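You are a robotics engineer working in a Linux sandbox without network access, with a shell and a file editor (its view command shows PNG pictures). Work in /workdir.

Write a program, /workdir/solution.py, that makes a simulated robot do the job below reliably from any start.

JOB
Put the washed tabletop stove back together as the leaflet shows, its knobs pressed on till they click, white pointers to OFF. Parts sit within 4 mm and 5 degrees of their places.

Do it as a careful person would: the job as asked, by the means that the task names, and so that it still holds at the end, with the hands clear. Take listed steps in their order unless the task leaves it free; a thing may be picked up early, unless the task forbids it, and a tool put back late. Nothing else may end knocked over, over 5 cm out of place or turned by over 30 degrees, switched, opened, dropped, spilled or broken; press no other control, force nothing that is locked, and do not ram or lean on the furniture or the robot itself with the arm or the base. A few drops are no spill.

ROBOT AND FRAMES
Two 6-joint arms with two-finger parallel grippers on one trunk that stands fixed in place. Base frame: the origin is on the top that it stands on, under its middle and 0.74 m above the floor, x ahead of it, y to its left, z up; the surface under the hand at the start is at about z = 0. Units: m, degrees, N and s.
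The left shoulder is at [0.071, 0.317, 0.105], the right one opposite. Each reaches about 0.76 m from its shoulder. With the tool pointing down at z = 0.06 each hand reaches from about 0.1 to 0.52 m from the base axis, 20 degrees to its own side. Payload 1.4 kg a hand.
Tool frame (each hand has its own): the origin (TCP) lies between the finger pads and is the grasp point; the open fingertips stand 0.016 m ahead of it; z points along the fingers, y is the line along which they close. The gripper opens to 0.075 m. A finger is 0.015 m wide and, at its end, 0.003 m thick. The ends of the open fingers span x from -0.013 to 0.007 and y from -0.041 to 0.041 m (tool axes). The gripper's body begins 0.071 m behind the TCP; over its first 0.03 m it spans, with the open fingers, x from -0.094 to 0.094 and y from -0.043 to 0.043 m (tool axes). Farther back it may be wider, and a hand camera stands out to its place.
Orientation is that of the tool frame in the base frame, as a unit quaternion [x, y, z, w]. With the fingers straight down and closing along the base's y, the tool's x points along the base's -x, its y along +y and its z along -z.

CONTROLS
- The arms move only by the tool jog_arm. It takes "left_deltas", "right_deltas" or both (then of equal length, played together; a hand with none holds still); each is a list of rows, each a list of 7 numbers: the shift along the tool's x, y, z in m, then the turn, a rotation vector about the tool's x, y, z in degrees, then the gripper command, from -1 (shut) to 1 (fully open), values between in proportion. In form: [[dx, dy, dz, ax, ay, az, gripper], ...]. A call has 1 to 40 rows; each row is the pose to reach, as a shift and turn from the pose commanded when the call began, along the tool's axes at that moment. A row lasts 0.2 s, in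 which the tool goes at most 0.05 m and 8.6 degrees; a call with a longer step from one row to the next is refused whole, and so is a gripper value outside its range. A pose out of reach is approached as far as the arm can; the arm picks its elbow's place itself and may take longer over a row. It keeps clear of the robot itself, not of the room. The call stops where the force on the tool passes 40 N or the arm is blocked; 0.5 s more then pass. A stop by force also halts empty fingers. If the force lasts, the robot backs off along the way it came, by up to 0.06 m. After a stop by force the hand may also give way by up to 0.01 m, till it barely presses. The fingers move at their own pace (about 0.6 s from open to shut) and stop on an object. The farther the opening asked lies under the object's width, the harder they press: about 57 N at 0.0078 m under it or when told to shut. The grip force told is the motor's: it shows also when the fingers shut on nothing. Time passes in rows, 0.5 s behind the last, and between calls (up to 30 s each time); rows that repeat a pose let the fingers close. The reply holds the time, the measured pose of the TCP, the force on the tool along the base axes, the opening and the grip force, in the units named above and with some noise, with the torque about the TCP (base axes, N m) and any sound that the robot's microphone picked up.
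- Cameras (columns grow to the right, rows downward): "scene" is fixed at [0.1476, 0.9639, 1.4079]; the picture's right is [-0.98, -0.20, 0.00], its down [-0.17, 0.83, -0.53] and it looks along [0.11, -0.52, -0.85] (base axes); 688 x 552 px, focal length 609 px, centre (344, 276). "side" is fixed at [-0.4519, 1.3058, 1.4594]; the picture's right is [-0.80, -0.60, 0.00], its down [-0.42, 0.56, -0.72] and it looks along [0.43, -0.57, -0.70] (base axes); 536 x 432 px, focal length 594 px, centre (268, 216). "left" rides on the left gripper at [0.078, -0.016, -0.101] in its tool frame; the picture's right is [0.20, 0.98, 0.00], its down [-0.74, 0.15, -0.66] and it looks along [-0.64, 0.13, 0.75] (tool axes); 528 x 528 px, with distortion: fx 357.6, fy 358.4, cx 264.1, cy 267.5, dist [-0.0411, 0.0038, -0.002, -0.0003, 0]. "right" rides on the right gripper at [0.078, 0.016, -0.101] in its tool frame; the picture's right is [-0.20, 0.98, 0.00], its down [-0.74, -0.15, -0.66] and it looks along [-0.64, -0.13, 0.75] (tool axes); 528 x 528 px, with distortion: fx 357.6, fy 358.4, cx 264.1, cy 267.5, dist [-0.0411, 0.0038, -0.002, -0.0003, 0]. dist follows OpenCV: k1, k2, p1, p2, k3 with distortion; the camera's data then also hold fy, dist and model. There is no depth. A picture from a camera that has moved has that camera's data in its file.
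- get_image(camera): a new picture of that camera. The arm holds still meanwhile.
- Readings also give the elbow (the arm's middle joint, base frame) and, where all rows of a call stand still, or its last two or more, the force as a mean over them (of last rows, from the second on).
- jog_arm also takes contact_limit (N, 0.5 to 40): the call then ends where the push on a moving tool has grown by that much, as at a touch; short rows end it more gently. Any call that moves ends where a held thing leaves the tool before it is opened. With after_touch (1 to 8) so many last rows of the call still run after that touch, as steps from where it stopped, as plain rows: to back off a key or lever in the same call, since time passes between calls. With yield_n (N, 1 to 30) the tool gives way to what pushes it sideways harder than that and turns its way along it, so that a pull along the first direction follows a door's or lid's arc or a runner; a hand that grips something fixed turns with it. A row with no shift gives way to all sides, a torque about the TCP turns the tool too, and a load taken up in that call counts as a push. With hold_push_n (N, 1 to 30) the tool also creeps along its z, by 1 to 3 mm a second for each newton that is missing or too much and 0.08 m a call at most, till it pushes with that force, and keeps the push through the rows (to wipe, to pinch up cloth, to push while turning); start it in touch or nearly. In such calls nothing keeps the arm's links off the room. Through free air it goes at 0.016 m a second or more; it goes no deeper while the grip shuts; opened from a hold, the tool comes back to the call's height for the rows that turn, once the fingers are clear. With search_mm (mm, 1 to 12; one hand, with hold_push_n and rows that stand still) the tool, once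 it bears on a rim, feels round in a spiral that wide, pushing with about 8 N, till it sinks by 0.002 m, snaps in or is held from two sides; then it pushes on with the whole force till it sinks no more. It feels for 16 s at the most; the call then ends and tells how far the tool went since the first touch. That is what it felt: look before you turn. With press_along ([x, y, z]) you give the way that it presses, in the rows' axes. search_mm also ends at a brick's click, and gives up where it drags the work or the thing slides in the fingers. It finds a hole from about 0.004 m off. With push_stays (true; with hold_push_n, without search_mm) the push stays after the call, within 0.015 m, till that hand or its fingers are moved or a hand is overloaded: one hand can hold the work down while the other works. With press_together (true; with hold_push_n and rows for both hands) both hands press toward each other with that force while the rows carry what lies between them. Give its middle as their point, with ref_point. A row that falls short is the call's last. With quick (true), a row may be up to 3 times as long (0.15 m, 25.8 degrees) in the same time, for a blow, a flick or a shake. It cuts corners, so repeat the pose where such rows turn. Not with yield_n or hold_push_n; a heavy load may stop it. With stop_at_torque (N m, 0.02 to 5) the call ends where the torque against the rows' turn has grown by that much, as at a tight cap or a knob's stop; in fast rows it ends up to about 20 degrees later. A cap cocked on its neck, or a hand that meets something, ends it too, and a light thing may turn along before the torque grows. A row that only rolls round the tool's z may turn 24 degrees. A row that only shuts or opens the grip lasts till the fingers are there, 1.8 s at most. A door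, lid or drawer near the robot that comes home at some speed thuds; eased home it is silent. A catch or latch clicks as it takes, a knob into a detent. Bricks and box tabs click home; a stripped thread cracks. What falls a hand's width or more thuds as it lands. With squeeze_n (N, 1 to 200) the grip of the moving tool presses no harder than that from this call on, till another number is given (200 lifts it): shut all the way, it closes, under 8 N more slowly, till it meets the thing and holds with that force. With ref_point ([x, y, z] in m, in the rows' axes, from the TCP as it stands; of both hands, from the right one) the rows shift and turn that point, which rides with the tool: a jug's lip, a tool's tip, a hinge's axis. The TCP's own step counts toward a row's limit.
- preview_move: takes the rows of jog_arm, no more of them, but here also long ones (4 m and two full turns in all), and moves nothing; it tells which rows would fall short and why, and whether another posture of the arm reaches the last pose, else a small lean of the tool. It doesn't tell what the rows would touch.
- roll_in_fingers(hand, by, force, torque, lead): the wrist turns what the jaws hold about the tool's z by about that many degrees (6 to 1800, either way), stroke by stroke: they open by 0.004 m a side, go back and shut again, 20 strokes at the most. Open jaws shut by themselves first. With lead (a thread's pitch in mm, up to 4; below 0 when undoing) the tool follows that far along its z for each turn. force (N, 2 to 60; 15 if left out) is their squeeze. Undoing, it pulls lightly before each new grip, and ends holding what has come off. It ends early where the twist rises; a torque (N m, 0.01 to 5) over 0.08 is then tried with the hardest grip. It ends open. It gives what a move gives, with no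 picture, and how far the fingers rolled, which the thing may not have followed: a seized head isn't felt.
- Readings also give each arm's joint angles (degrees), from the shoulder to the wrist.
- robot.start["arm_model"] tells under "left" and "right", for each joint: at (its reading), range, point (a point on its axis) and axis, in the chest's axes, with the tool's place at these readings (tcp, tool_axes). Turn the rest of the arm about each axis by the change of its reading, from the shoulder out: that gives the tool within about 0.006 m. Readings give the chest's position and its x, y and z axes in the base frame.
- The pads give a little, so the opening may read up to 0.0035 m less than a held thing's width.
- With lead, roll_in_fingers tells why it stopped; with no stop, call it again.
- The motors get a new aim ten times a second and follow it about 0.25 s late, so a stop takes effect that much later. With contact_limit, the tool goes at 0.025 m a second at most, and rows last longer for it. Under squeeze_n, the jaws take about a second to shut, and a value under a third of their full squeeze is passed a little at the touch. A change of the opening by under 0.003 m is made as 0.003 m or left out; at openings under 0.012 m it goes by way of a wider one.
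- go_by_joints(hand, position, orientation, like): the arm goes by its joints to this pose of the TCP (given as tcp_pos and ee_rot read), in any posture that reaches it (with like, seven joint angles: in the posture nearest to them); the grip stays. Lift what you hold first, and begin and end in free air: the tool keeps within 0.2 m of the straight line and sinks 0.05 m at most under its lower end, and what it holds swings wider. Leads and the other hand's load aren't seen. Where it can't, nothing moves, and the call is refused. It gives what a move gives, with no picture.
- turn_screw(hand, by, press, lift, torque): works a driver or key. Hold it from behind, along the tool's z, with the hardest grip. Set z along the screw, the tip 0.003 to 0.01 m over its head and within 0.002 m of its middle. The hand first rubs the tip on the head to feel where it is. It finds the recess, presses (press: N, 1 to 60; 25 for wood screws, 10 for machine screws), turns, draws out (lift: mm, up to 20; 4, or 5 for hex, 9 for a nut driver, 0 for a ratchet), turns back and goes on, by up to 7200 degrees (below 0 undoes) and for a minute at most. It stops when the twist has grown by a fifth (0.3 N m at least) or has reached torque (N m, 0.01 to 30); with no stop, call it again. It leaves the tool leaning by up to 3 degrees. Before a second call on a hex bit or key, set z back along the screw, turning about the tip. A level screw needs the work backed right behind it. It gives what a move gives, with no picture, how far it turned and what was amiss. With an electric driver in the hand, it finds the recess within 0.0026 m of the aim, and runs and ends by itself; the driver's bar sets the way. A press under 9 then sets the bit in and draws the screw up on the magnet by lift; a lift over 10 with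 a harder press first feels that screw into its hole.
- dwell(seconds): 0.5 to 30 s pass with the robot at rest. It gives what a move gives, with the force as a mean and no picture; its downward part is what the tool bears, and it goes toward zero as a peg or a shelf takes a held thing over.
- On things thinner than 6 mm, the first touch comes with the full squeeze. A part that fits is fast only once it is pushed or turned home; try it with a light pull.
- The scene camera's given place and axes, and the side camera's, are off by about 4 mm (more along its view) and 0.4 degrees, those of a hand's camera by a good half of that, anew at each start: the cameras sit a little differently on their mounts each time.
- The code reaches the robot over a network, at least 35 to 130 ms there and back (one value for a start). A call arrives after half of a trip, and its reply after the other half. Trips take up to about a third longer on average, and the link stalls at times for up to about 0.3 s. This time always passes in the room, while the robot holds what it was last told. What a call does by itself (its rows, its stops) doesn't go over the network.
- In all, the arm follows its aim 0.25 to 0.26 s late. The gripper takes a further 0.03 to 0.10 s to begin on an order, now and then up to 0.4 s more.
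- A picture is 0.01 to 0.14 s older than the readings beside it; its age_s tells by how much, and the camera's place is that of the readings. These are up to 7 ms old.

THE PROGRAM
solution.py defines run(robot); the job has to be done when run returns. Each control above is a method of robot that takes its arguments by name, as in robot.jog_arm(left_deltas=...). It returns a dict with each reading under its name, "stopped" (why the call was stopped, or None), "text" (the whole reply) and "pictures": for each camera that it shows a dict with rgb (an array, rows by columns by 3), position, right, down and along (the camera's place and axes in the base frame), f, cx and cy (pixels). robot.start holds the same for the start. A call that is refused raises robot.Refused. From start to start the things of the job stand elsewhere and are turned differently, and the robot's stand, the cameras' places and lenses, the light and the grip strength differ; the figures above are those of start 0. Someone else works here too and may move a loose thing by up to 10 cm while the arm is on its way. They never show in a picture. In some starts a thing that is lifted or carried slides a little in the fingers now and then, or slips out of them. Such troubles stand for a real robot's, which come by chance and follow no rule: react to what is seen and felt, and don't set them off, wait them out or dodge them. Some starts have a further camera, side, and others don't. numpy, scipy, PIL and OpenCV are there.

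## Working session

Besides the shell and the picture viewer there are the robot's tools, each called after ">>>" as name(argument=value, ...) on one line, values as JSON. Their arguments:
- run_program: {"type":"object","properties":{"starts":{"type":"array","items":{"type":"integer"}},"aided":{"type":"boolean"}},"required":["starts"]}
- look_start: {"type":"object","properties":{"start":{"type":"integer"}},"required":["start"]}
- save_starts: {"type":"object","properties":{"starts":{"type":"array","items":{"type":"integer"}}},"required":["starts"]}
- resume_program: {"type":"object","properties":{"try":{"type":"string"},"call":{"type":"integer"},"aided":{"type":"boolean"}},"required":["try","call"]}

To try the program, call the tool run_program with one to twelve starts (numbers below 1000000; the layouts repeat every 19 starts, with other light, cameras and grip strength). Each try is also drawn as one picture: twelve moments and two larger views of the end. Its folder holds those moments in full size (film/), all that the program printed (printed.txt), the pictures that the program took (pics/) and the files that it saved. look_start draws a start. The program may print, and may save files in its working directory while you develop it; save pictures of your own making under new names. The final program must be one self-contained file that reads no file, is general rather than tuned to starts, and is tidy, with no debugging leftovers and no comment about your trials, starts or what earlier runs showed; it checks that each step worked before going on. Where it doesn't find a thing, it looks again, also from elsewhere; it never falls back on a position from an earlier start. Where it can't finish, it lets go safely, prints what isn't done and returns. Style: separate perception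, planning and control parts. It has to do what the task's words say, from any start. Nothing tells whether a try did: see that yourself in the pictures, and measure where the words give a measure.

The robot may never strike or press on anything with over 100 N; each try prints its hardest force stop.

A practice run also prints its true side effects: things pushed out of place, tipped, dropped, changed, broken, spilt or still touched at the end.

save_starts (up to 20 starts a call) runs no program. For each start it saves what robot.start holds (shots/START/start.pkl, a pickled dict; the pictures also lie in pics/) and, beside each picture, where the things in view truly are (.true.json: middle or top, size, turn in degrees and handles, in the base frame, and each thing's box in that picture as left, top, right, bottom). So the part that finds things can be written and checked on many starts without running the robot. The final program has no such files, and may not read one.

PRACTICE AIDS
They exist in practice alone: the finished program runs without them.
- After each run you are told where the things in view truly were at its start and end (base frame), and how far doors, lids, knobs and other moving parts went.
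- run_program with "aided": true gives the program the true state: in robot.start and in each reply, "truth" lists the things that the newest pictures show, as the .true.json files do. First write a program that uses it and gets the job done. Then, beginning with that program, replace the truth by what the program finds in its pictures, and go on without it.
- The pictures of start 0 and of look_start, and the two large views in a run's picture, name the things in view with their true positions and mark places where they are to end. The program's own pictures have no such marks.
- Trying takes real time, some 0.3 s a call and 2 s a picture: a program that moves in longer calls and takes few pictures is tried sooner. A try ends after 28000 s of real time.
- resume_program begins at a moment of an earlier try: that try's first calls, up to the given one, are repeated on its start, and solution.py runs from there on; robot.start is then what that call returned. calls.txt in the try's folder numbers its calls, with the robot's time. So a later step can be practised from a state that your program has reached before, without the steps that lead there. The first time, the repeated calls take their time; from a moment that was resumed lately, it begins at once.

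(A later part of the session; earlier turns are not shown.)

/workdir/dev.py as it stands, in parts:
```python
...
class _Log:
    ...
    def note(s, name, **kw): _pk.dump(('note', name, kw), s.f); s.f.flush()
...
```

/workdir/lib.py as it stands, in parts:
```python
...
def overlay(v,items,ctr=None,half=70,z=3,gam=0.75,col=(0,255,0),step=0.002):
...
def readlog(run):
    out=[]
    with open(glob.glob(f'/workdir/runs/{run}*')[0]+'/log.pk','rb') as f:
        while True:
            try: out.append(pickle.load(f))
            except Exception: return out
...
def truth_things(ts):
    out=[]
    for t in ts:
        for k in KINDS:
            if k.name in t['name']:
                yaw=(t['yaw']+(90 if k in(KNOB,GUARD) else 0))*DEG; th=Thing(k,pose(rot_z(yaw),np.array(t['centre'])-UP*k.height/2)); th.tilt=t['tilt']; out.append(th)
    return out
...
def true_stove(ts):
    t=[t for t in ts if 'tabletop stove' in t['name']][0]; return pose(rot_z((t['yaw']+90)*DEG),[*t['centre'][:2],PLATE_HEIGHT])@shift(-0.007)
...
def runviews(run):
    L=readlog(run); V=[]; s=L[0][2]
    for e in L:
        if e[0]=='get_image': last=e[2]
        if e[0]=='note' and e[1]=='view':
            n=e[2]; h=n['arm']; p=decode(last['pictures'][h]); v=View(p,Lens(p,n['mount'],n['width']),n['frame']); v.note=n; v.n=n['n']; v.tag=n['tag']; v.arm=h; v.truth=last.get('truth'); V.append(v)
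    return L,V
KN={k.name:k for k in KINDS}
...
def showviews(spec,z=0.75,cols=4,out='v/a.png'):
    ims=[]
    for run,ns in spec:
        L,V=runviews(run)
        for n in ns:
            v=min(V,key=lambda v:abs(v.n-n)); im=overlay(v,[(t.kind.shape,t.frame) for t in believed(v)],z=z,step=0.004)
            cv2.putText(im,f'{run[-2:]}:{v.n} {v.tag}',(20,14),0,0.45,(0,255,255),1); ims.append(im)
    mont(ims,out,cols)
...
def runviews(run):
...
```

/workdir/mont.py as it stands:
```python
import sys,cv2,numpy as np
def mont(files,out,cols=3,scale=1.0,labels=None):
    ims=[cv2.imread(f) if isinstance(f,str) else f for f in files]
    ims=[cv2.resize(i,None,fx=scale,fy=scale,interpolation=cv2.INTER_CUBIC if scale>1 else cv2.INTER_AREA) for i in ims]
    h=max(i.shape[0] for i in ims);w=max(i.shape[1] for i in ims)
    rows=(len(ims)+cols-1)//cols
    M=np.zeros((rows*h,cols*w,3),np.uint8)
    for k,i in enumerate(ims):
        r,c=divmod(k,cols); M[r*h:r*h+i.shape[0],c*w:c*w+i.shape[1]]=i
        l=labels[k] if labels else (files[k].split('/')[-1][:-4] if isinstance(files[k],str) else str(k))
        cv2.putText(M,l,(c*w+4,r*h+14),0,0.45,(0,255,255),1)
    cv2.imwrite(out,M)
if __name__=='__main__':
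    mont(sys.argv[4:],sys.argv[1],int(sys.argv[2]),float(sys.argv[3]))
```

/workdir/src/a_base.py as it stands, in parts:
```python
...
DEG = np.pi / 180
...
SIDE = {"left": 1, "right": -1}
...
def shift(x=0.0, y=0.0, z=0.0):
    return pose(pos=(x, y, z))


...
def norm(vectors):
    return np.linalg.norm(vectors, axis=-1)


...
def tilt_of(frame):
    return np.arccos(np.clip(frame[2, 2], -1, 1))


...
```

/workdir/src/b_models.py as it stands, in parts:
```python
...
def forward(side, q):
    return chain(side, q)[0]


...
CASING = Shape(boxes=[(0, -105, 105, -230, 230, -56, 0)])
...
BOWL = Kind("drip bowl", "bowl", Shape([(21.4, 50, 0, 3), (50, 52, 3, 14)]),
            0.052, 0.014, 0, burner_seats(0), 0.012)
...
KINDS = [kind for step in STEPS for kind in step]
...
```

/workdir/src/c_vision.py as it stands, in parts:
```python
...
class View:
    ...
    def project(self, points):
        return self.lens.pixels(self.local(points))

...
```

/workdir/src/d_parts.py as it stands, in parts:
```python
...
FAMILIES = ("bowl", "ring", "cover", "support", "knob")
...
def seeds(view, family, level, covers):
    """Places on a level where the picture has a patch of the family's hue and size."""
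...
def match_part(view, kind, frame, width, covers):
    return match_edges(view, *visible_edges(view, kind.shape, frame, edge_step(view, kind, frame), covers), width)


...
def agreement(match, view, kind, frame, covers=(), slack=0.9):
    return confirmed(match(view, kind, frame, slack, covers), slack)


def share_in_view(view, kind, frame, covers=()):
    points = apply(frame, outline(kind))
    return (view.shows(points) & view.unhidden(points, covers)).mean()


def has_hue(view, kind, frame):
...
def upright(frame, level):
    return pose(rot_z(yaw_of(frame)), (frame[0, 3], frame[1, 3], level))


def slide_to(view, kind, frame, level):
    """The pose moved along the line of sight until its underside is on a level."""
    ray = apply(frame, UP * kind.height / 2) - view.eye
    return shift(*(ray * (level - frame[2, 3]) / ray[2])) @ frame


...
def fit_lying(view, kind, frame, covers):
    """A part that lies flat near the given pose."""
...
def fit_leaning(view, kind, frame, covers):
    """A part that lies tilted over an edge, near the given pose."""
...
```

View /workdir/v/a.png

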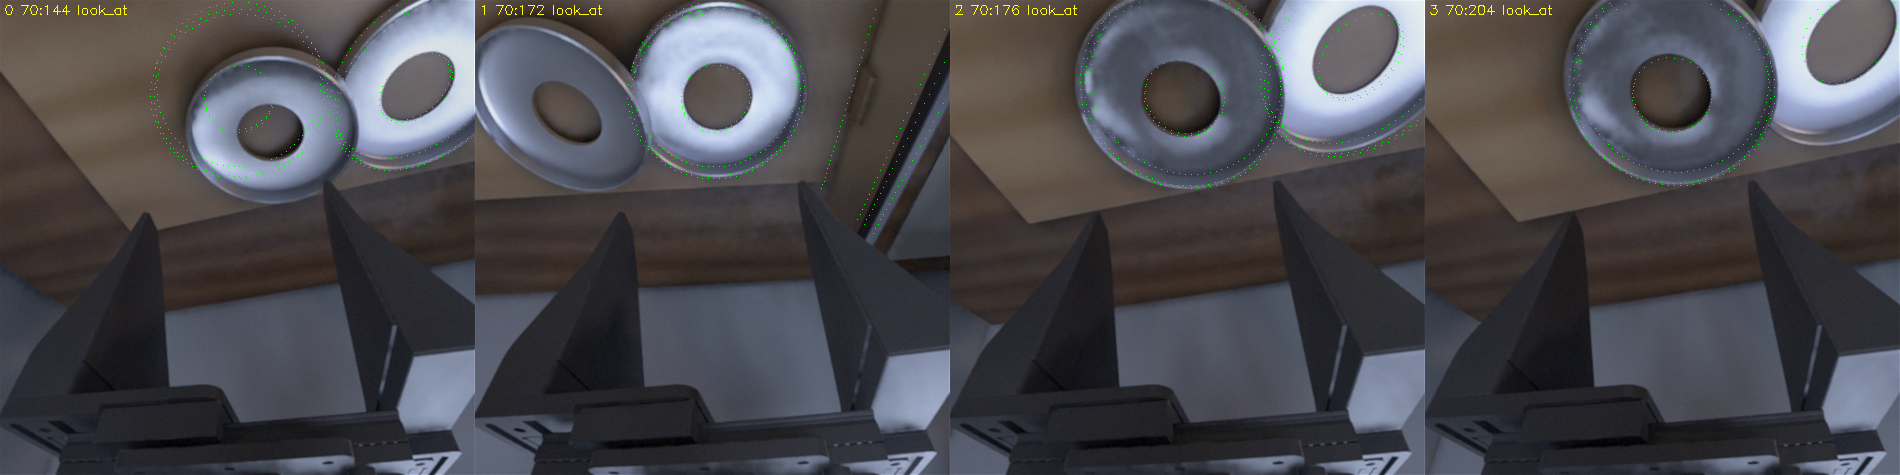

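```bash
cd /workdir; export OMP_NUM_THREADS=1; cat > t.py <<'E'
from lib import *
L=readlog('016_start68'); n=0
for e in L:
    if e[0] not in('note','start','refused'):
        n+=1
        if n in(413,414,415): print(n,e[0],len(e[1].get('left_deltas',[])),e[1]['left_deltas'][-1][-1],e[2]['clock'],e[2]['left_gripper_width'],e[2]['left_grip_force'],e[2]['stopped'],[l for l in e[2]['text'].split('\n') if not l.startswith(('left','right','chest','clock','truth'))][:3])
L,V=runviews('016_start61'); S0=true_stove(L[0][2]['truth'])
for e in L:
    if e[0]=='note' and e[1]=='rehearse' and 486<=e[2]['n']<=520: P=e[2]['path']; g=e[2]['gate']; h=e[2]['arm']; print('rehearse',e[2]['n'],P[0]/DEG,P[g]/DEG,P[-1]/DEG)
    if e[0]=='note' and e[1]=='run' and 488<=e[2]['n']<=525 and e[2]['tag'] in('rehearse','lower'):
        m=(forward(SIDE[h],e[2]['q'])-forward(SIDE[h],P[g]))[:3,3]*1e3
        if m[2]<12: print(e[2]['n'],e[2]['tag'],m,(e[2]['q']-P[g])/DEG)
L,V=runviews('016_start70')
for v in V:
    if v.n in(144,172,176,204):
        cov=[(CASING,v.note['stove'])]
        for p in seeds(v,'bowl',0.007,cov):
            f=fit_lying(v,BOWL,shift(*p),cov); t=fit_leaning(v,BOWL,upright(slide_to(v,BOWL,f.frame,0.007),0.007),cov)
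            for x in (f,t): print(v.n,p*1e3,x.frame[:3,3]*1e3,'tilt %.1f score %.2f edges %.2f outl %.2f share %.2f'%(tilt_of(x.frame)/DEG,x.score,agreement(match_part,v,BOWL,x.frame),agreement(match_outline,v,BOWL,x.frame,(),1.5),share_in_view(v,BOWL,x.frame)),has_hue(v,BOWL,x.frame))
E
python3 t.py
```

```text
413 jog_arm 18 -0.2746666666666667 990.6 0.0275 0.1 None []
414 jog_arm 4 -1.0 992.2 0.0 40.1 None []
415 jog_arm 4 -0.2746666666666667 993.8 0.027 0.1 None []
rehearse 490 [-72.77  30.48  67.74  81.63 -11.84 103.43] [-72.82  30.22  73.93  75.7  -11.84 103.38] [-72.86  30.42  77.61  71.83 -11.84 103.34]
491 rehearse [ 0.12 -0.02  0.76] [ 0.09  0.07 -0.33  0.31  0.2   0.09]
493 rehearse [-0.88  0.18 -3.34] [-0.17 -0.01  0.81 -0.69 -0.16 -0.18]
495 rehearse [0.12 0.08 0.26] [-0.01 -0.27  0.39 -0.37 -0.07  0.03]
497 lower [ 0.42  0.58 -5.34] [-0.45 -0.65  2.67 -2.54 -1.4  -0.38]
rehearse 502 [-72.86  30.36  68.    81.41 -12.06 103.33] [-72.91  30.12  74.17  75.5  -12.06 103.27] [-72.94  30.32  77.83  71.63 -12.07 103.24]
503 rehearse [-0.06 -0.21 -0.35] [ 0.07 -0.42  0.68 -0.68  0.21  0.38]
505 rehearse [ 0.04 -0.51  0.25] [ 0.02  0.18 -0.36  0.24  0.09  0.05]
507 rehearse [-0.36  0.79  0.35] [-0.01  0.17 -0.36  0.52  0.03 -0.35]
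509 rehearse [-0.36 -0.41  0.05] [-0.07  0.14 -0.22  0.14 -0.02 -0.16]
511 lower [ 0.64  0.69 -5.45] [-0.53 -0.45  2.47 -2.25 -1.73 -0.12]
rehearse 516 [-73.02  30.15  68.46  81.   -12.37 103.33] [-73.07  29.94  74.58  75.1  -12.37 103.28] [-73.1   30.17  78.22  71.25 -12.37 103.25]
517 rehearse [-0.07 -0.8   0.27] [ 0.02 -0.01 -0.08 -0.1   0.16  0.04]
519 rehearse [ 0.03  1.7  -0.33] [ 0.02 -0.35  0.65 -0.23 -0.15  0.13]
521 rehearse [-0.67 -0.8   0.17] [-0.08  0.1  -0.23  0.08  0.13 -0.19]
523 rehearse [ 0.33 -0.5   0.97] [ 0.07  0.1  -0.41  0.3   0.1   0.3 ]
525 lower [ 1.03  1.5  -5.23] [-0.33 -0.81  2.89 -2.62 -1.41 -0.26]
144 [ 510.11 -325.73    7.  ] [ 504.11 -323.34   10.01] tilt 0.3 score 0.45 edges 0.39 outl 0.51 share 0.99 True
144 [ 510.11 -325.73    7.  ] [ 500.56 -322.68   15.3 ] tilt 7.5 score 0.59 edges 0.59 outl 0.60 share 0.96 True
144 [ 501.11 -223.73    7.  ] [ 500.24 -230.69   10.13] tilt 0.3 score 0.62 edges 0.58 outl 0.67 share 0.65 True
144 [ 501.11 -223.73    7.  ] [ 501.06 -230.05    8.87] tilt 1.4 score 0.64 edges 0.57 outl 0.72 share 0.65 True
144 [ 615.11 -655.73    7.  ] [ 619.66 -650.26    7.24] tilt 0.0 score 0.00 edges 0.04 outl 0.08 share 0.54 True
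144 [ 615.11 -655.73    7.  ] [ 625.08 -654.66   10.11] tilt 6.5 score 0.06 edges 0.04 outl 0.08 share 0.48 True
144 [ 750.11 -346.73    7.  ] [ 740.46 -344.9     5.52] tilt 0.0 score 0.00 edges 0.05 outl 0.04 share 0.83 True
144 [ 750.11 -346.73    7.  ] [ 729.85 -345.64    4.41] tilt 13.3 score 0.06 edges 0.11 outl 0.03 share 0.85 True
144 [ 456.11 -277.73    7.  ] [ 452.98 -277.5     7.27] tilt 0.0 score 0.00 edges 0.10 outl 0.18 share 0.60 True
144 [ 456.11 -277.73    7.  ] [ 456.14 -277.03    6.14] tilt 8.2 score 0.15 edges 0.13 outl 0.18 share 0.62 True
144 [ 558.11 -265.73    7.  ] [ 559.92 -268.24    6.68] tilt 0.0 score 0.00 edges 0.09 outl 0.19 share 0.83 True
144 [ 558.11 -265.73    7.  ] [ 555.92 -268.32    8.03] tilt 13.0 score 0.17 edges 0.13 outl 0.22 share 0.86 True
172 [ 507.27 -325.65    7.  ] [ 508.12 -327.66    3.1 ] tilt 0.8 score 0.42 edges 0.34 outl 0.51 share 0.97 True
172 [ 507.27 -325.65    7.  ] [ 500.66 -321.33   16.41] tilt 8.3 score 0.60 edges 0.51 outl 0.72 share 0.96 True
172 [ 501.27 -226.65    7.  ] [ 503.55 -229.12    3.16] tilt 0.4 score 0.60 edges 0.58 outl 0.62 share 0.99 True
172 [ 501.27 -226.65    7.  ] [ 501.76 -229.58    7.25] tilt 2.3 score 0.62 edges 0.56 outl 0.69 share 0.99 True
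172 [ 453.27 -280.65    7.  ] [ 453.02 -284.48    7.69] tilt 0.0 score 0.00 edges 0.11 outl 0.21 share 0.56 True
172 [ 453.27 -280.65    7.  ] [ 454.9  -285.43    5.98] tilt 9.9 score 0.15 edges 0.11 outl 0.20 share 0.58 True
172 [ 747.27 -475.65    7.  ] [ 747.09 -479.07    7.69] tilt 0.0 score 0.00 edges 0.07 outl 0.06 share 0.53 True
172 [ 747.27 -475.65    7.  ] [ 750.39 -480.57    8.71] tilt 6.4 score 0.08 edges 0.11 outl 0.06 share 0.54 True
172 [642.27 -67.65   7.  ] [641.58 -63.77   7.36] tilt 0.0 score 0.00 edges 0.05 outl 0.11 share 0.47 True
172 [642.27 -67.65   7.  ] [640.66 -57.25   9.62] tilt 17.6 score 0.18 edges 0.12 outl 0.27 share 0.47 True
172 [ 537.27 -385.65    7.  ] [ 535.62 -386.81    7.39] tilt 0.0 score 0.00 edges 0.07 outl 0.09 share 0.62 True
172 [ 537.27 -385.65    7.  ] [ 536.32 -385.72    5.83] tilt 14.9 score 0.13 edges 0.16 outl 0.11 share 0.63 True
172 [ 753.27 -268.65    7.  ] [ 743.2  -266.74    5.63] tilt 0.0 score 0.00 edges 0.05 outl 0.04 share 0.96 True
172 [ 753.27 -268.65    7.  ] [ 744.52 -268.71    9.23] tilt 7.6 score 0.04 edges 0.05 outl 0.03 share 0.88 True
172 [ 711.27 -499.65    7.  ] [ 713.02 -513.68    1.37] tilt 0.0 score 0.12 edges 0.05 outl 0.27 share 0.56 True
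172 [ 711.27 -499.65    7.  ] [ 706.85 -505.19    8.97] tilt 18.0 score 0.22 edges 0.14 outl 0.34 share 0.57 True
172 [ 552.27 -187.65    7.  ] [ 555.41 -189.3     6.64] tilt 0.0 score 0.00 edges 0.06 outl 0.15 share 0.90 True
172 [ 552.27 -187.65    7.  ] [ 558.19 -193.84    7.36] tilt 10.4 score 0.14 edges 0.11 outl 0.17 share 0.92 True
172 [ 753.27 -190.65    7.  ] [ 743.95 -192.09    5.77] tilt 0.0 score 0.00 edges 0.04 outl 0.03 share 0.98 True
172 [ 753.27 -190.65    7.  ] [ 743.89 -193.32    8.87] tilt 7.1 score 0.03 edges 0.08 outl 0.01 share 0.99 True
176 [ 506.58 -326.57    7.  ] [ 505.35 -323.7     9.48] tilt 0.2 score 0.40 edges 0.35 outl 0.46 share 0.92 True
176 [ 506.58 -326.57    7.  ] [ 503.48 -323.72   12.37] tilt 6.1 score 0.46 edges 0.38 outl 0.56 share 0.90 True
176 [ 497.58 -227.57    7.  ] [ 501.14 -231.14    9.39] tilt 0.3 score 0.64 edges 0.54 outl 0.77 share 0.56 True
176 [ 497.58 -227.57    7.  ] [ 500.77 -231.47   10.16] tilt 1.6 score 0.65 edges 0.56 outl 0.76 share 0.57 True
176 [ 752.58 -320.57    7.  ] [ 742.4  -320.17    5.7 ] tilt 0.0 score 0.00 edges 0.04 outl 0.04 share 0.84 True
176 [ 752.58 -320.57    7.  ] [ 742.48 -313.17    8.67] tilt 5.7 score 0.04 edges 0.04 outl 0.04 share 0.78 True
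176 [ 449.58 -365.57    7.  ] [ 446.86 -366.86    6.21] tilt 0.0 score 0.00 edges 0.06 outl 0.12 share 0.49 True
176 [ 449.58 -365.57    7.  ] [ 444.55 -368.32    7.38] tilt 11.7 score 0.08 edges 0.06 outl 0.12 share 0.48 True
176 [ 752.58 -392.57    7.  ] [ 746.   -398.18    6.37] tilt 0.0 score 0.00 edges 0.04 outl 0.03 share 0.90 True
176 [ 752.58 -392.57    7.  ] [ 747.95 -398.11    9.1 ] tilt 6.0 score 0.03 edges 0.06 outl 0.02 share 0.91 True
204 [ 508.49 -321.86    7.  ] [ 503.06 -320.21   11.23] tilt 0.7 score 0.42 edges 0.34 outl 0.52 share 0.86 True
204 [ 508.49 -321.86    7.  ] [ 501.79 -320.65   14.32] tilt 7.2 score 0.52 edges 0.41 outl 0.65 share 0.86 True
204 [ 664.49 -582.86    7.  ] [ 684.73 -608.53    1.57] tilt 0.0 score 0.09 edges 0.04 outl 0.23 share 0.43 True
204 [ 664.49 -582.86    7.  ] [ 676.48 -596.42    6.1 ] tilt 9.4 score 0.12 edges 0.04 outl 0.31 share 0.43 True
204 [ 505.49 -228.86    7.  ] [ 500.55 -227.67    8.98] tilt 0.1 score 0.61 edges 0.52 outl 0.73 share 0.50 True
204 [ 505.49 -228.86    7.  ] [ 499.99 -228.13    9.99] tilt 1.3 score 0.62 edges 0.52 outl 0.74 share 0.49 True
204 [ 754.49 -327.86    7.  ] [ 742.09 -328.91    5.4 ] tilt 0.0 score 0.00 edges 0.04 outl 0.05 share 0.81 True
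204 [ 754.49 -327.86    7.  ] [ 740.9  -323.79    8.22] tilt 7.2 score 0.04 edges 0.04 outl 0.03 share 0.78 True
204 [ 754.49 -402.86    7.  ] [ 746.43 -408.47    6.2 ] tilt 0.0 score 0.00 edges 0.04 outl 0.03 share 0.91 True
204 [ 754.49 -402.86    7.  ] [ 747.77 -410.14    8.96] tilt 7.1 score 0.04 edges 0.07 outl 0.02 share 0.89 True
204 [ 451.49 -366.86    7.  ] [ 448.8  -366.82    6.26] tilt 0.0 score 0.00 edges 0.06 outl 0.11 share 0.51 True
204 [ 451.49 -366.86    7.  ] [ 448.7  -364.3     5.86] tilt 15.4 score 0.09 edges 0.05 outl 0.14 share 0.51 True
204 [ 556.49 -264.86    7.  ] [ 558.63 -267.51    5.64] tilt 0.1 score 0.00 edges 0.07 outl 0.14 share 0.89 True
204 [ 556.49 -264.86    7.  ] [ 557.23 -267.86    6.41] tilt 9.1 score 0.12 edges 0.08 outl 0.17 share 0.92 True
```

```bash
cd /workdir; export OMP_NUM_THREADS=1; for r in runs/015_start* runs/016_start6[1789]* runs/014*; do echo "== $r"; awk '/> knob/{k=1} /> (drip|pot|wind|small|large|medium)/{k=0} k' $r/dev.txt | grep -E "> knob|down|feel|press|Setback" | cut -c1-90 | sed 's/stopped in row [0-9]* (.* hand)://' | uniq | tr -s ' ' | tr '\n' ';' | cut -c1-1100; echo; done; cat > t.py <<'E'
from lib import *
showviews([('016_start68',[409,423]),('016_start61',[502,516])],z=0.9)
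E
python3 t.py
```

```text
== runs/015_start28
541 > knob 2 left final cost 1.8 lean 16;561 down [ 0.4 -0.7 1.2 -0.4 0.1 -0.1];562 press None None;562 down [ 2.8 -0.6 -0.4 -0.4 -0.6 -1.6];575 down [ 0. -0.1 2.4 -0.4 -0.3 0. ];576 press None None;576 down [ 1.3 -0.9 0.8 -0.6 -1.5 -0.6];589 down [-0.4 1.3 10.2 -1.2 -0.4 -0.2];590 press None None;590 down [ 1.1 1.2 9.5 -2.8 -2.5 -0.2];603 down [-0.9 -0.9 2.6 -0.2 0.1 0.1];604 press None None;604 down [-2.1 -1.8 1.1 -1.2 -1.6 -0.3];619 Setback: the knob doesn't go home;624 > knob 2 right final cost 1.8 lean 12;644 down [-0.9 0.6 0.8 0. -0. 0.1];645 press it sank and bears again, or is held from two s;645 down [-0.3 0.2 -0. -0.2 -0.2 0.1];657 > knob 1 left final cost 0.3 lean 0;677 down [ 0.2 -0.4 1.2 -0.1 -0.2 0. ];678 press None None;678 down [ 0.9 -0.9 0.4 -0.6 0. -0.5];691 down [-0.1 -1.4 1. -0.3 -0.1 -0.2];692 press it sank and bears again, or is held from two si;692 down [ 0.8 -0.3 0.1 -0.3 0.2 -0.1];701 > knob 0 left final cost 0.3 lean 0;720 down [ 0.3 -0.5 1.1 -0.2 -0.4 -0.1];721 press it sank and bears again, or is held from two si;721 down [ 0.4 -0.1 0.1 -0.3 -0.2 0. ];

== runs/015_start57
488 > knob 2 left final cost 1.0 lean 0;504 down [-0.8 -0.2 9.2 -1. -0.5 -0. ];505 press None None;505 down [-0.5 -0.5 8.1 -2.5 -0.7 0.4];518 down [ 0.3 -0. 1.3 -0.1 0. 0.1];519 press it sank and bears again, or is held from two si;519 down [ 0.8 0.3 -0.3 -0.3 -0.1 -0.3];528 > knob 1 left stop cost 2.1 lean 0;553 > knob 1 left final cost 0.4 lean 0;567 down [ 0.7 -0.7 0.6 0.1 -0.2 0. ];568 press None None;568 down [ 1.5 -0.1 0.1 -0.8 -0.4 0.5];581 down [ 0.6 -0.6 0.4 0.1 -0.4 -0. ];582 press it sank and bears again, or is held from two si;582 down [ 0.7 -0.5 -0.6 -0.4 -0.2 -0. ];591 > knob 0 left stop cost 3.2 lean 24;616 > knob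 0 left final cost 0.3 lean 0;632 down [ 0.8 -0.6 0.5 -0.2 0.1 0.1];633 press it sank and bears again, or is held from two si;633 down [ 0.9 -0.7 -0.1 0. 0.1 0.1];

== runs/016_start61
466 > knob 2 left final cost 2.2 lean 12;485 down [ 2.4 -0.5 8.9 -0.3 -1.2 -0.2];486 feel None None;486 down [ 2.9 -0.9 8.7 -2.2 -3.7 0.5];497 down [ 1.1 0.7 9.1 -0.2 -1.5 0. ];498 feel None None;498 down [ 0.3 -0.5 8.8 -2.1 -6. 1.8];511 down [ 1.4 1.1 8.9 0.2 -1.7 -0.3];512 feel None None;512 down [-0.2 -0.8 8.6 -0.2 -5.6 1.3];525 down [ 1.7 1.6 9.3 -0.2 -1.5 0. ];526 feel None None;526 down [ 0.3 0. 9. -0.4 -6.1 1.6];541 Setback: the knob doesn't go home;547 > knob 2 right final cost 1.0 lean 8;565 down [-0.3 0.7 1.8 0.2 -0.2 0.1];566 press None snap;577 > knob 1 left final cost 0.4 lean 8;589 down [-1.1 0.2 9.5 -0.2 -0.2 -0. ];590 feel it sank and bears again, or is held from two sid;590 down [ 0.3 0. 2.1 1. 0.3 -0.5];591 press None snap;600 > knob 0 left final cost 0.4 lean 0;618 down [ 0.6 -0.4 1.9 -0.2 0. 0. ];619 press None snap;

== runs/016_start67
520 > knob 2 left final cost 1.1 lean 8;541 down [-0.1 -0.2 1.5 -0.1 0. -0.3];542 press None snap;551 > knob 1 left final cost 0.2 lean 0;569 down [-1. 0.9 9.4 -0.3 -0.1 0.2];570 feel None None;570 down [-0.8 0.6 9.2 -1.2 0.9 -0.3];583 down [ 0.4 -0.8 1.4 0.2 0.3 0.4];584 press None snap;593 > knob 0 left final cost 0.4 lean 0;612 down [ 0.4 0.1 2.2 -0.3 -0.3 0.2];613 press None snap;

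== runs/016_start68
613 > knob 2 left final cost 0.5 lean 8;627 down [ 0.2 -0.5 1.4 -0.2 -0.1 0.1];628 press None snap;637 > knob 1 left final cost 0.3 lean 0;655 down [0.1 0. 1.5 0.2 0.1 0.2];656 press None snap;665 > knob 0 left final cost 0.3 lean 0;683 down [ 0.4 0.1 1.8 0.1 -0.3 -0.1];684 press None snap;

== runs/016_start69
487 > knob 2 left final cost 1.5 lean 0;506 down [ 0. -0.3 1.2 -0. -0.2 -0. ];507 press None snap;516 > knob 1 left final cost 0.4 lean 0;534 down [-0.4 0. 1.2 -0. 0.2 0. ];535 press None snap;544 > knob 0 left final cost 0.3 lean 0;563 down [-0.3 -0.2 1.4 -0. -0.4 -0.2];564 press None snap;

== runs/014_start28

== runs/014_start45

== runs/014_start46

== runs/014_start57
```

View /workdir/v/a.png

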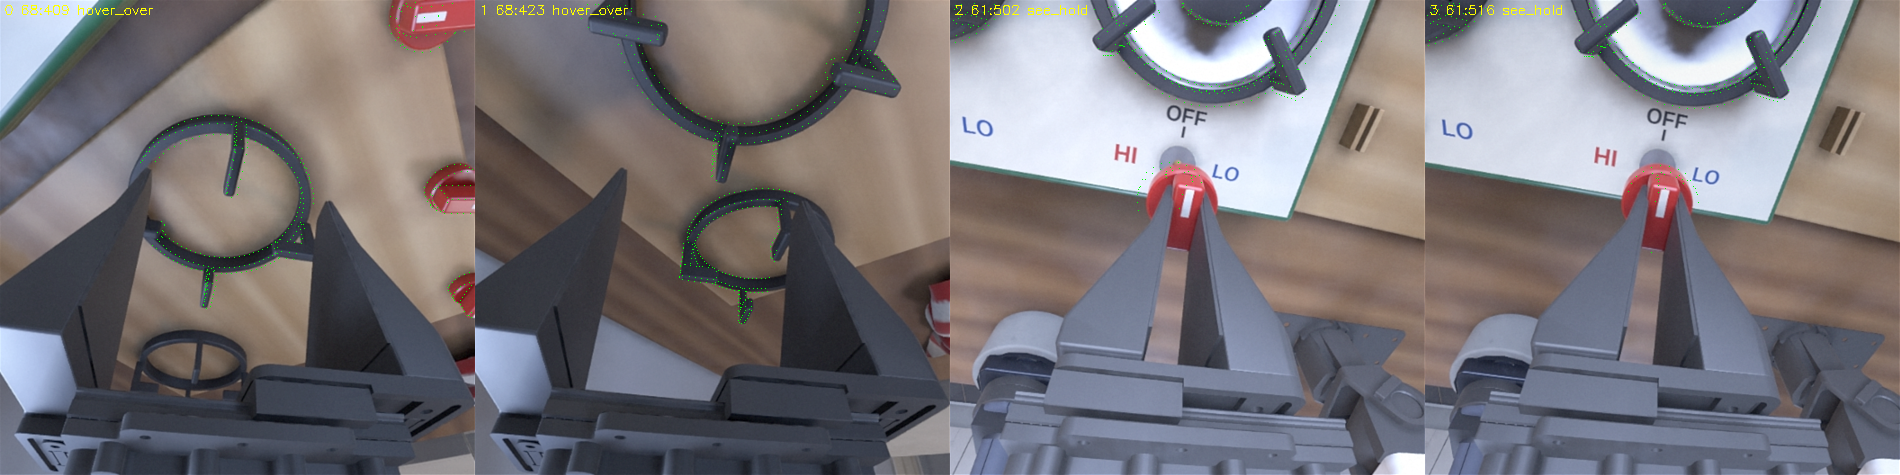

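```bash
cd /workdir; export OMP_NUM_THREADS=1; cat > m1.py <<'E'
from lib import *
W={}
for i in (58,60,61,62,63,67,68,69,70,71,72,74):
    L=readlog('016_start%d'%i); last=None; cur={}
    for e in L:
        if e[0]=='note' and e[1]=='track' and e[2]['tag'] in('hover_over',): kind=e[2]['kind']
        if e[0]=='jog_arm':
            h='left' if 'left_deltas' in e[1] else 'right'
            if e[1][h+'_deltas'][-1][-1]==-1: W.setdefault(kind,{}).setdefault(i,[]).append((e[2][h+'_gripper_width']*1e3,e[2][h+'_grip_force']))
for k,d in W.items():
    print(k,' '.join('%d:%.1f/%.1f/%.1f(%.0fN)'%(i,*np.percentile(np.array(x)[:,0],[0,50,100]),np.median(np.array(x)[:,1])) for i,x in d.items()))
E
python3 m1.py
cat > m2.py <<'E'
from lib import *
out=[]
for i in (58,60,61,63,67,70,71,72,74):
    L,V=runviews('016_start%d'%i); T=truth_things(L[0][2]['truth']); S0=true_stove(L[0][2]['truth'])
    for v in [v for v in V if v.tag=='sweep' and v.n<72]:
        S=v.note['stove']; cov=[(CASING,S)]; d=(S-S0)[:3,3]; T2=T+truth_things(v.truth or [])
        for fam in FAMILIES:
            for p in seeds(v,fam,0.007,cov):
                kinds=[k for k in KINDS if k.family==fam]; best=max([fit_lying(v,k,shift(*p),cov) for k in kinds],key=lambda t:t.score-3*abs(t.frame[2,3]-p[2]))
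                if best.score<0.2: continue
                m=[t for t in T2 if t.kind.family==fam and norm((t.middle+d-best.middle)[:2])<0.02]
                out.append((i,v.n,fam,best.score,share_in_view(v,best.kind,best.frame,cov),best.frame[2,3],bool(m),m[0].tilt if m else 0,m[0].kind is best.kind if m else 0,norm(v.eye-p),best.middle))
pickle.dump(out,open('m2.pkl','wb'))
for fam in FAMILIES:
    for lab,r in (('true flat',[x for x in out if x[2]==fam and x[6] and x[7]<4 and x[4]>0.55]),('false',[x for x in out if x[2]==fam and not x[6] and x[4]>0.55])):
        print(fam,lab,np.histogram([x[3] for x in r],np.arange(0.2,1.01,0.05))[0])
E
time python3 m2.py
```

```text
drip bowl 58:0.0/2.0/4.0(58N) 60:1.8/2.8/3.0(56N) 61:2.0/2.0/2.9(57N) 62:1.9/3.0/3.8(56N) 63:2.3/3.4/3.4(50N) 67:2.2/3.4/4.0(54N) 68:1.9/2.9/3.7(60N) 69:2.2/3.2/3.2(54N) 70:0.0/4.0/4.0(55N) 71:3.4/3.5/3.6(60N) 72:1.9/2.4/3.6(56N) 74:3.2/3.6/4.0(51N)
medium flame ring 61:46.4/46.4/46.4(57N) 62:46.7/46.7/47.1(56N) 63:47.1/47.1/47.1(50N) 67:47.0/47.0/47.0(54N) 68:46.9/46.9/46.9(60N) 69:45.4/45.4/45.4(54N)
small flame ring 61:37.7/37.7/37.7(57N) 63:37.2/37.2/37.2(50N) 67:36.7/37.2/37.6(54N) 68:37.6/37.6/37.8(60N) 69:36.7/36.7/36.7(54N)
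large flame ring 61:57.1/57.1/57.1(57N) 63:55.5/55.5/55.5(50N) 67:56.0/56.1/56.2(54N) 68:56.6/56.6/56.6(60N) 69:57.1/57.1/57.1(54N)
large flame cover 61:58.9/58.9/58.9(57N) 63:58.1/58.3/58.5(50N) 67:58.3/58.6/58.9(54N) 68:58.1/58.4/58.7(60N) 69:58.9/58.9/58.9(54N)
small flame cover 61:38.9/38.9/38.9(57N) 63:39.5/39.5/39.5(50N) 67:39.1/39.1/39.1(54N) 68:39.4/39.4/39.4(60N) 69:39.4/39.4/39.4(54N)
medium flame cover 61:48.4/48.4/48.4(57N) 63:48.6/48.6/48.6(50N) 67:48.4/48.4/48.4(54N) 68:48.5/48.5/48.5(60N) 69:48.4/48.4/48.4(54N)
pot support 61:5.5/5.8/5.8(57N) 63:5.7/5.7/5.7(50N) 67:5.8/5.8/5.8(54N) 68:0.0/5.8/5.8(60N) 69:5.8/5.8/5.8(54N)
wind guard 61:7.5/7.5/7.8(57N) 63:7.6/7.6/7.6(50N) 67:7.7/7.7/7.7(54N) 68:7.7/7.7/7.7(60N) 69:7.6/7.7/7.7(54N)
knob 61:11.0/11.0/11.0(57N) 67:11.0/11.0/11.0(54N) 68:10.9/10.9/10.9(60N) 69:11.0/11.0/11.0(54N)
bowl true flat [ 0  0  0  0  0  0  0  0  1  6 14 39 29  1  0  0]
bowl false [20 39 34 32 18  2  1  1  0  0  0  0  0  0  0  0]
ring true flat [ 0  0  0  0  0  0  2  6  0  1  4 12 23 27  2  0]
ring false [ 0  3 11 19 12  8  4  0  0  0  0  0  0  0  0  0]
cover true flat [ 0  1  2  1  5  3  2  1  1  2  5 21 22 15  0  0]
cover false [ 27 102 141 142 104  40  16   7   1   3   1   1   0   0   0   0]
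support true flat [ 0  0  0  0  0  0  0  0  0 11 26 28 23  0  0  0]
support false [ 1 17 25 11 10  1  0  0  0  0  0  0  0  0  0  0]
knob true flat [ 0  0  0  0  0  0  0  0  0  0  3  6 16  7  0  0]
knob false [ 1 11 27 29 18  7  1  1  0  1  0  1  7  7  0  0]
real	2m6.543s
user	2m2.714s
sys	0m2.517s
```

```bash
cd /workdir; export OMP_NUM_THREADS=1; cat > t.py <<'E'
from lib import *
D={}; ims=[]
for i in (58,60,61,62,63,67,68,69,70,71,72,74):
    L,V=runviews('016_start%d'%i); VV={v.n:v for v in V}
    for e in L:
        if e[0]=='note' and e[1]=='track':
            d=e[2]; D.setdefault((KN[d['kind']].family,d['tag']),[]).append(d['score'])
            if d['kind']=='drip bowl' and d['tag']=='hover_over' and i in(70,71,58,74) and sum(x[0]==i for x in ims)<2:
                v=VV[d['n']]; f=d['frame']; im=overlay(v,[],ctr=f[:3,3],half=135,z=1.75); m=match_part(v,BOWL,f,1.1,[])
                x0,y0=np.round(v.project(f[:3,3]))-135
                for r in m: cv2.circle(im,tuple(np.round((v.project(r[:3])-[x0-.5,y0-.5])*1.75-.5).astype(int)),1,(0,255,0) if r[7]>0.5 and abs(r[6])<1.2 else (0,0,255),-1)
                cv2.putText(im,'%d:%d %.2f'%(i,d['n'],d['score']),(20,14),0,0.5,(0,255,255),1); ims.append((i,im))
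for k in sorted(D): print(k,len(D[k]),np.percentile(D[k],[0,10,50,100]))
mont([x[1] for x in ims],'v/a.png',4)
E
python3 t.py
```

```text
('bowl', 'check') 30 [0.58 0.66 0.72 0.78]
('bowl', 'hover_over') 41 [0.17 0.62 0.7  0.79]
('bowl', 'is_gone') 12 [0.12 0.24 0.56 0.73]
('bowl', 'track_held') 115 [0.23 0.37 0.66 0.75]
('cover', 'check') 19 [0.74 0.76 0.8  0.9 ]
('cover', 'hover_over') 19 [0.71 0.73 0.78 0.89]
('cover', 'is_gone') 1 [0.21 0.21 0.21 0.21]
('cover', 'track_held') 38 [0.81 0.84 0.89 0.94]
('guard', 'hover_over') 8 [0.35 0.59 0.75 0.83]
('guard', 'track_held') 40 [0.26 0.46 0.71 0.92]
('knob', 'check') 12 [0.8  0.81 0.83 0.86]
('knob', 'hover_over') 13 [0.82 0.83 0.85 0.89]
('knob', 'is_gone') 5 [0.74 0.75 0.82 0.85]
('knob', 'track_held') 31 [0.77 0.79 0.83 0.89]
('ring', 'check') 19 [0.85 0.87 0.9  0.94]
('ring', 'hover_over') 22 [0.13 0.77 0.9  0.92]
('ring', 'is_gone') 5 [0.88 0.88 0.91 0.95]
('ring', 'track_held') 38 [0.82 0.84 0.9  0.95]
('support', 'check') 15 [0.69 0.71 0.75 0.78]
('support', 'hover_over') 16 [0.7  0.72 0.77 0.81]
('support', 'track_held') 36 [0.27 0.66 0.73 0.78]
```

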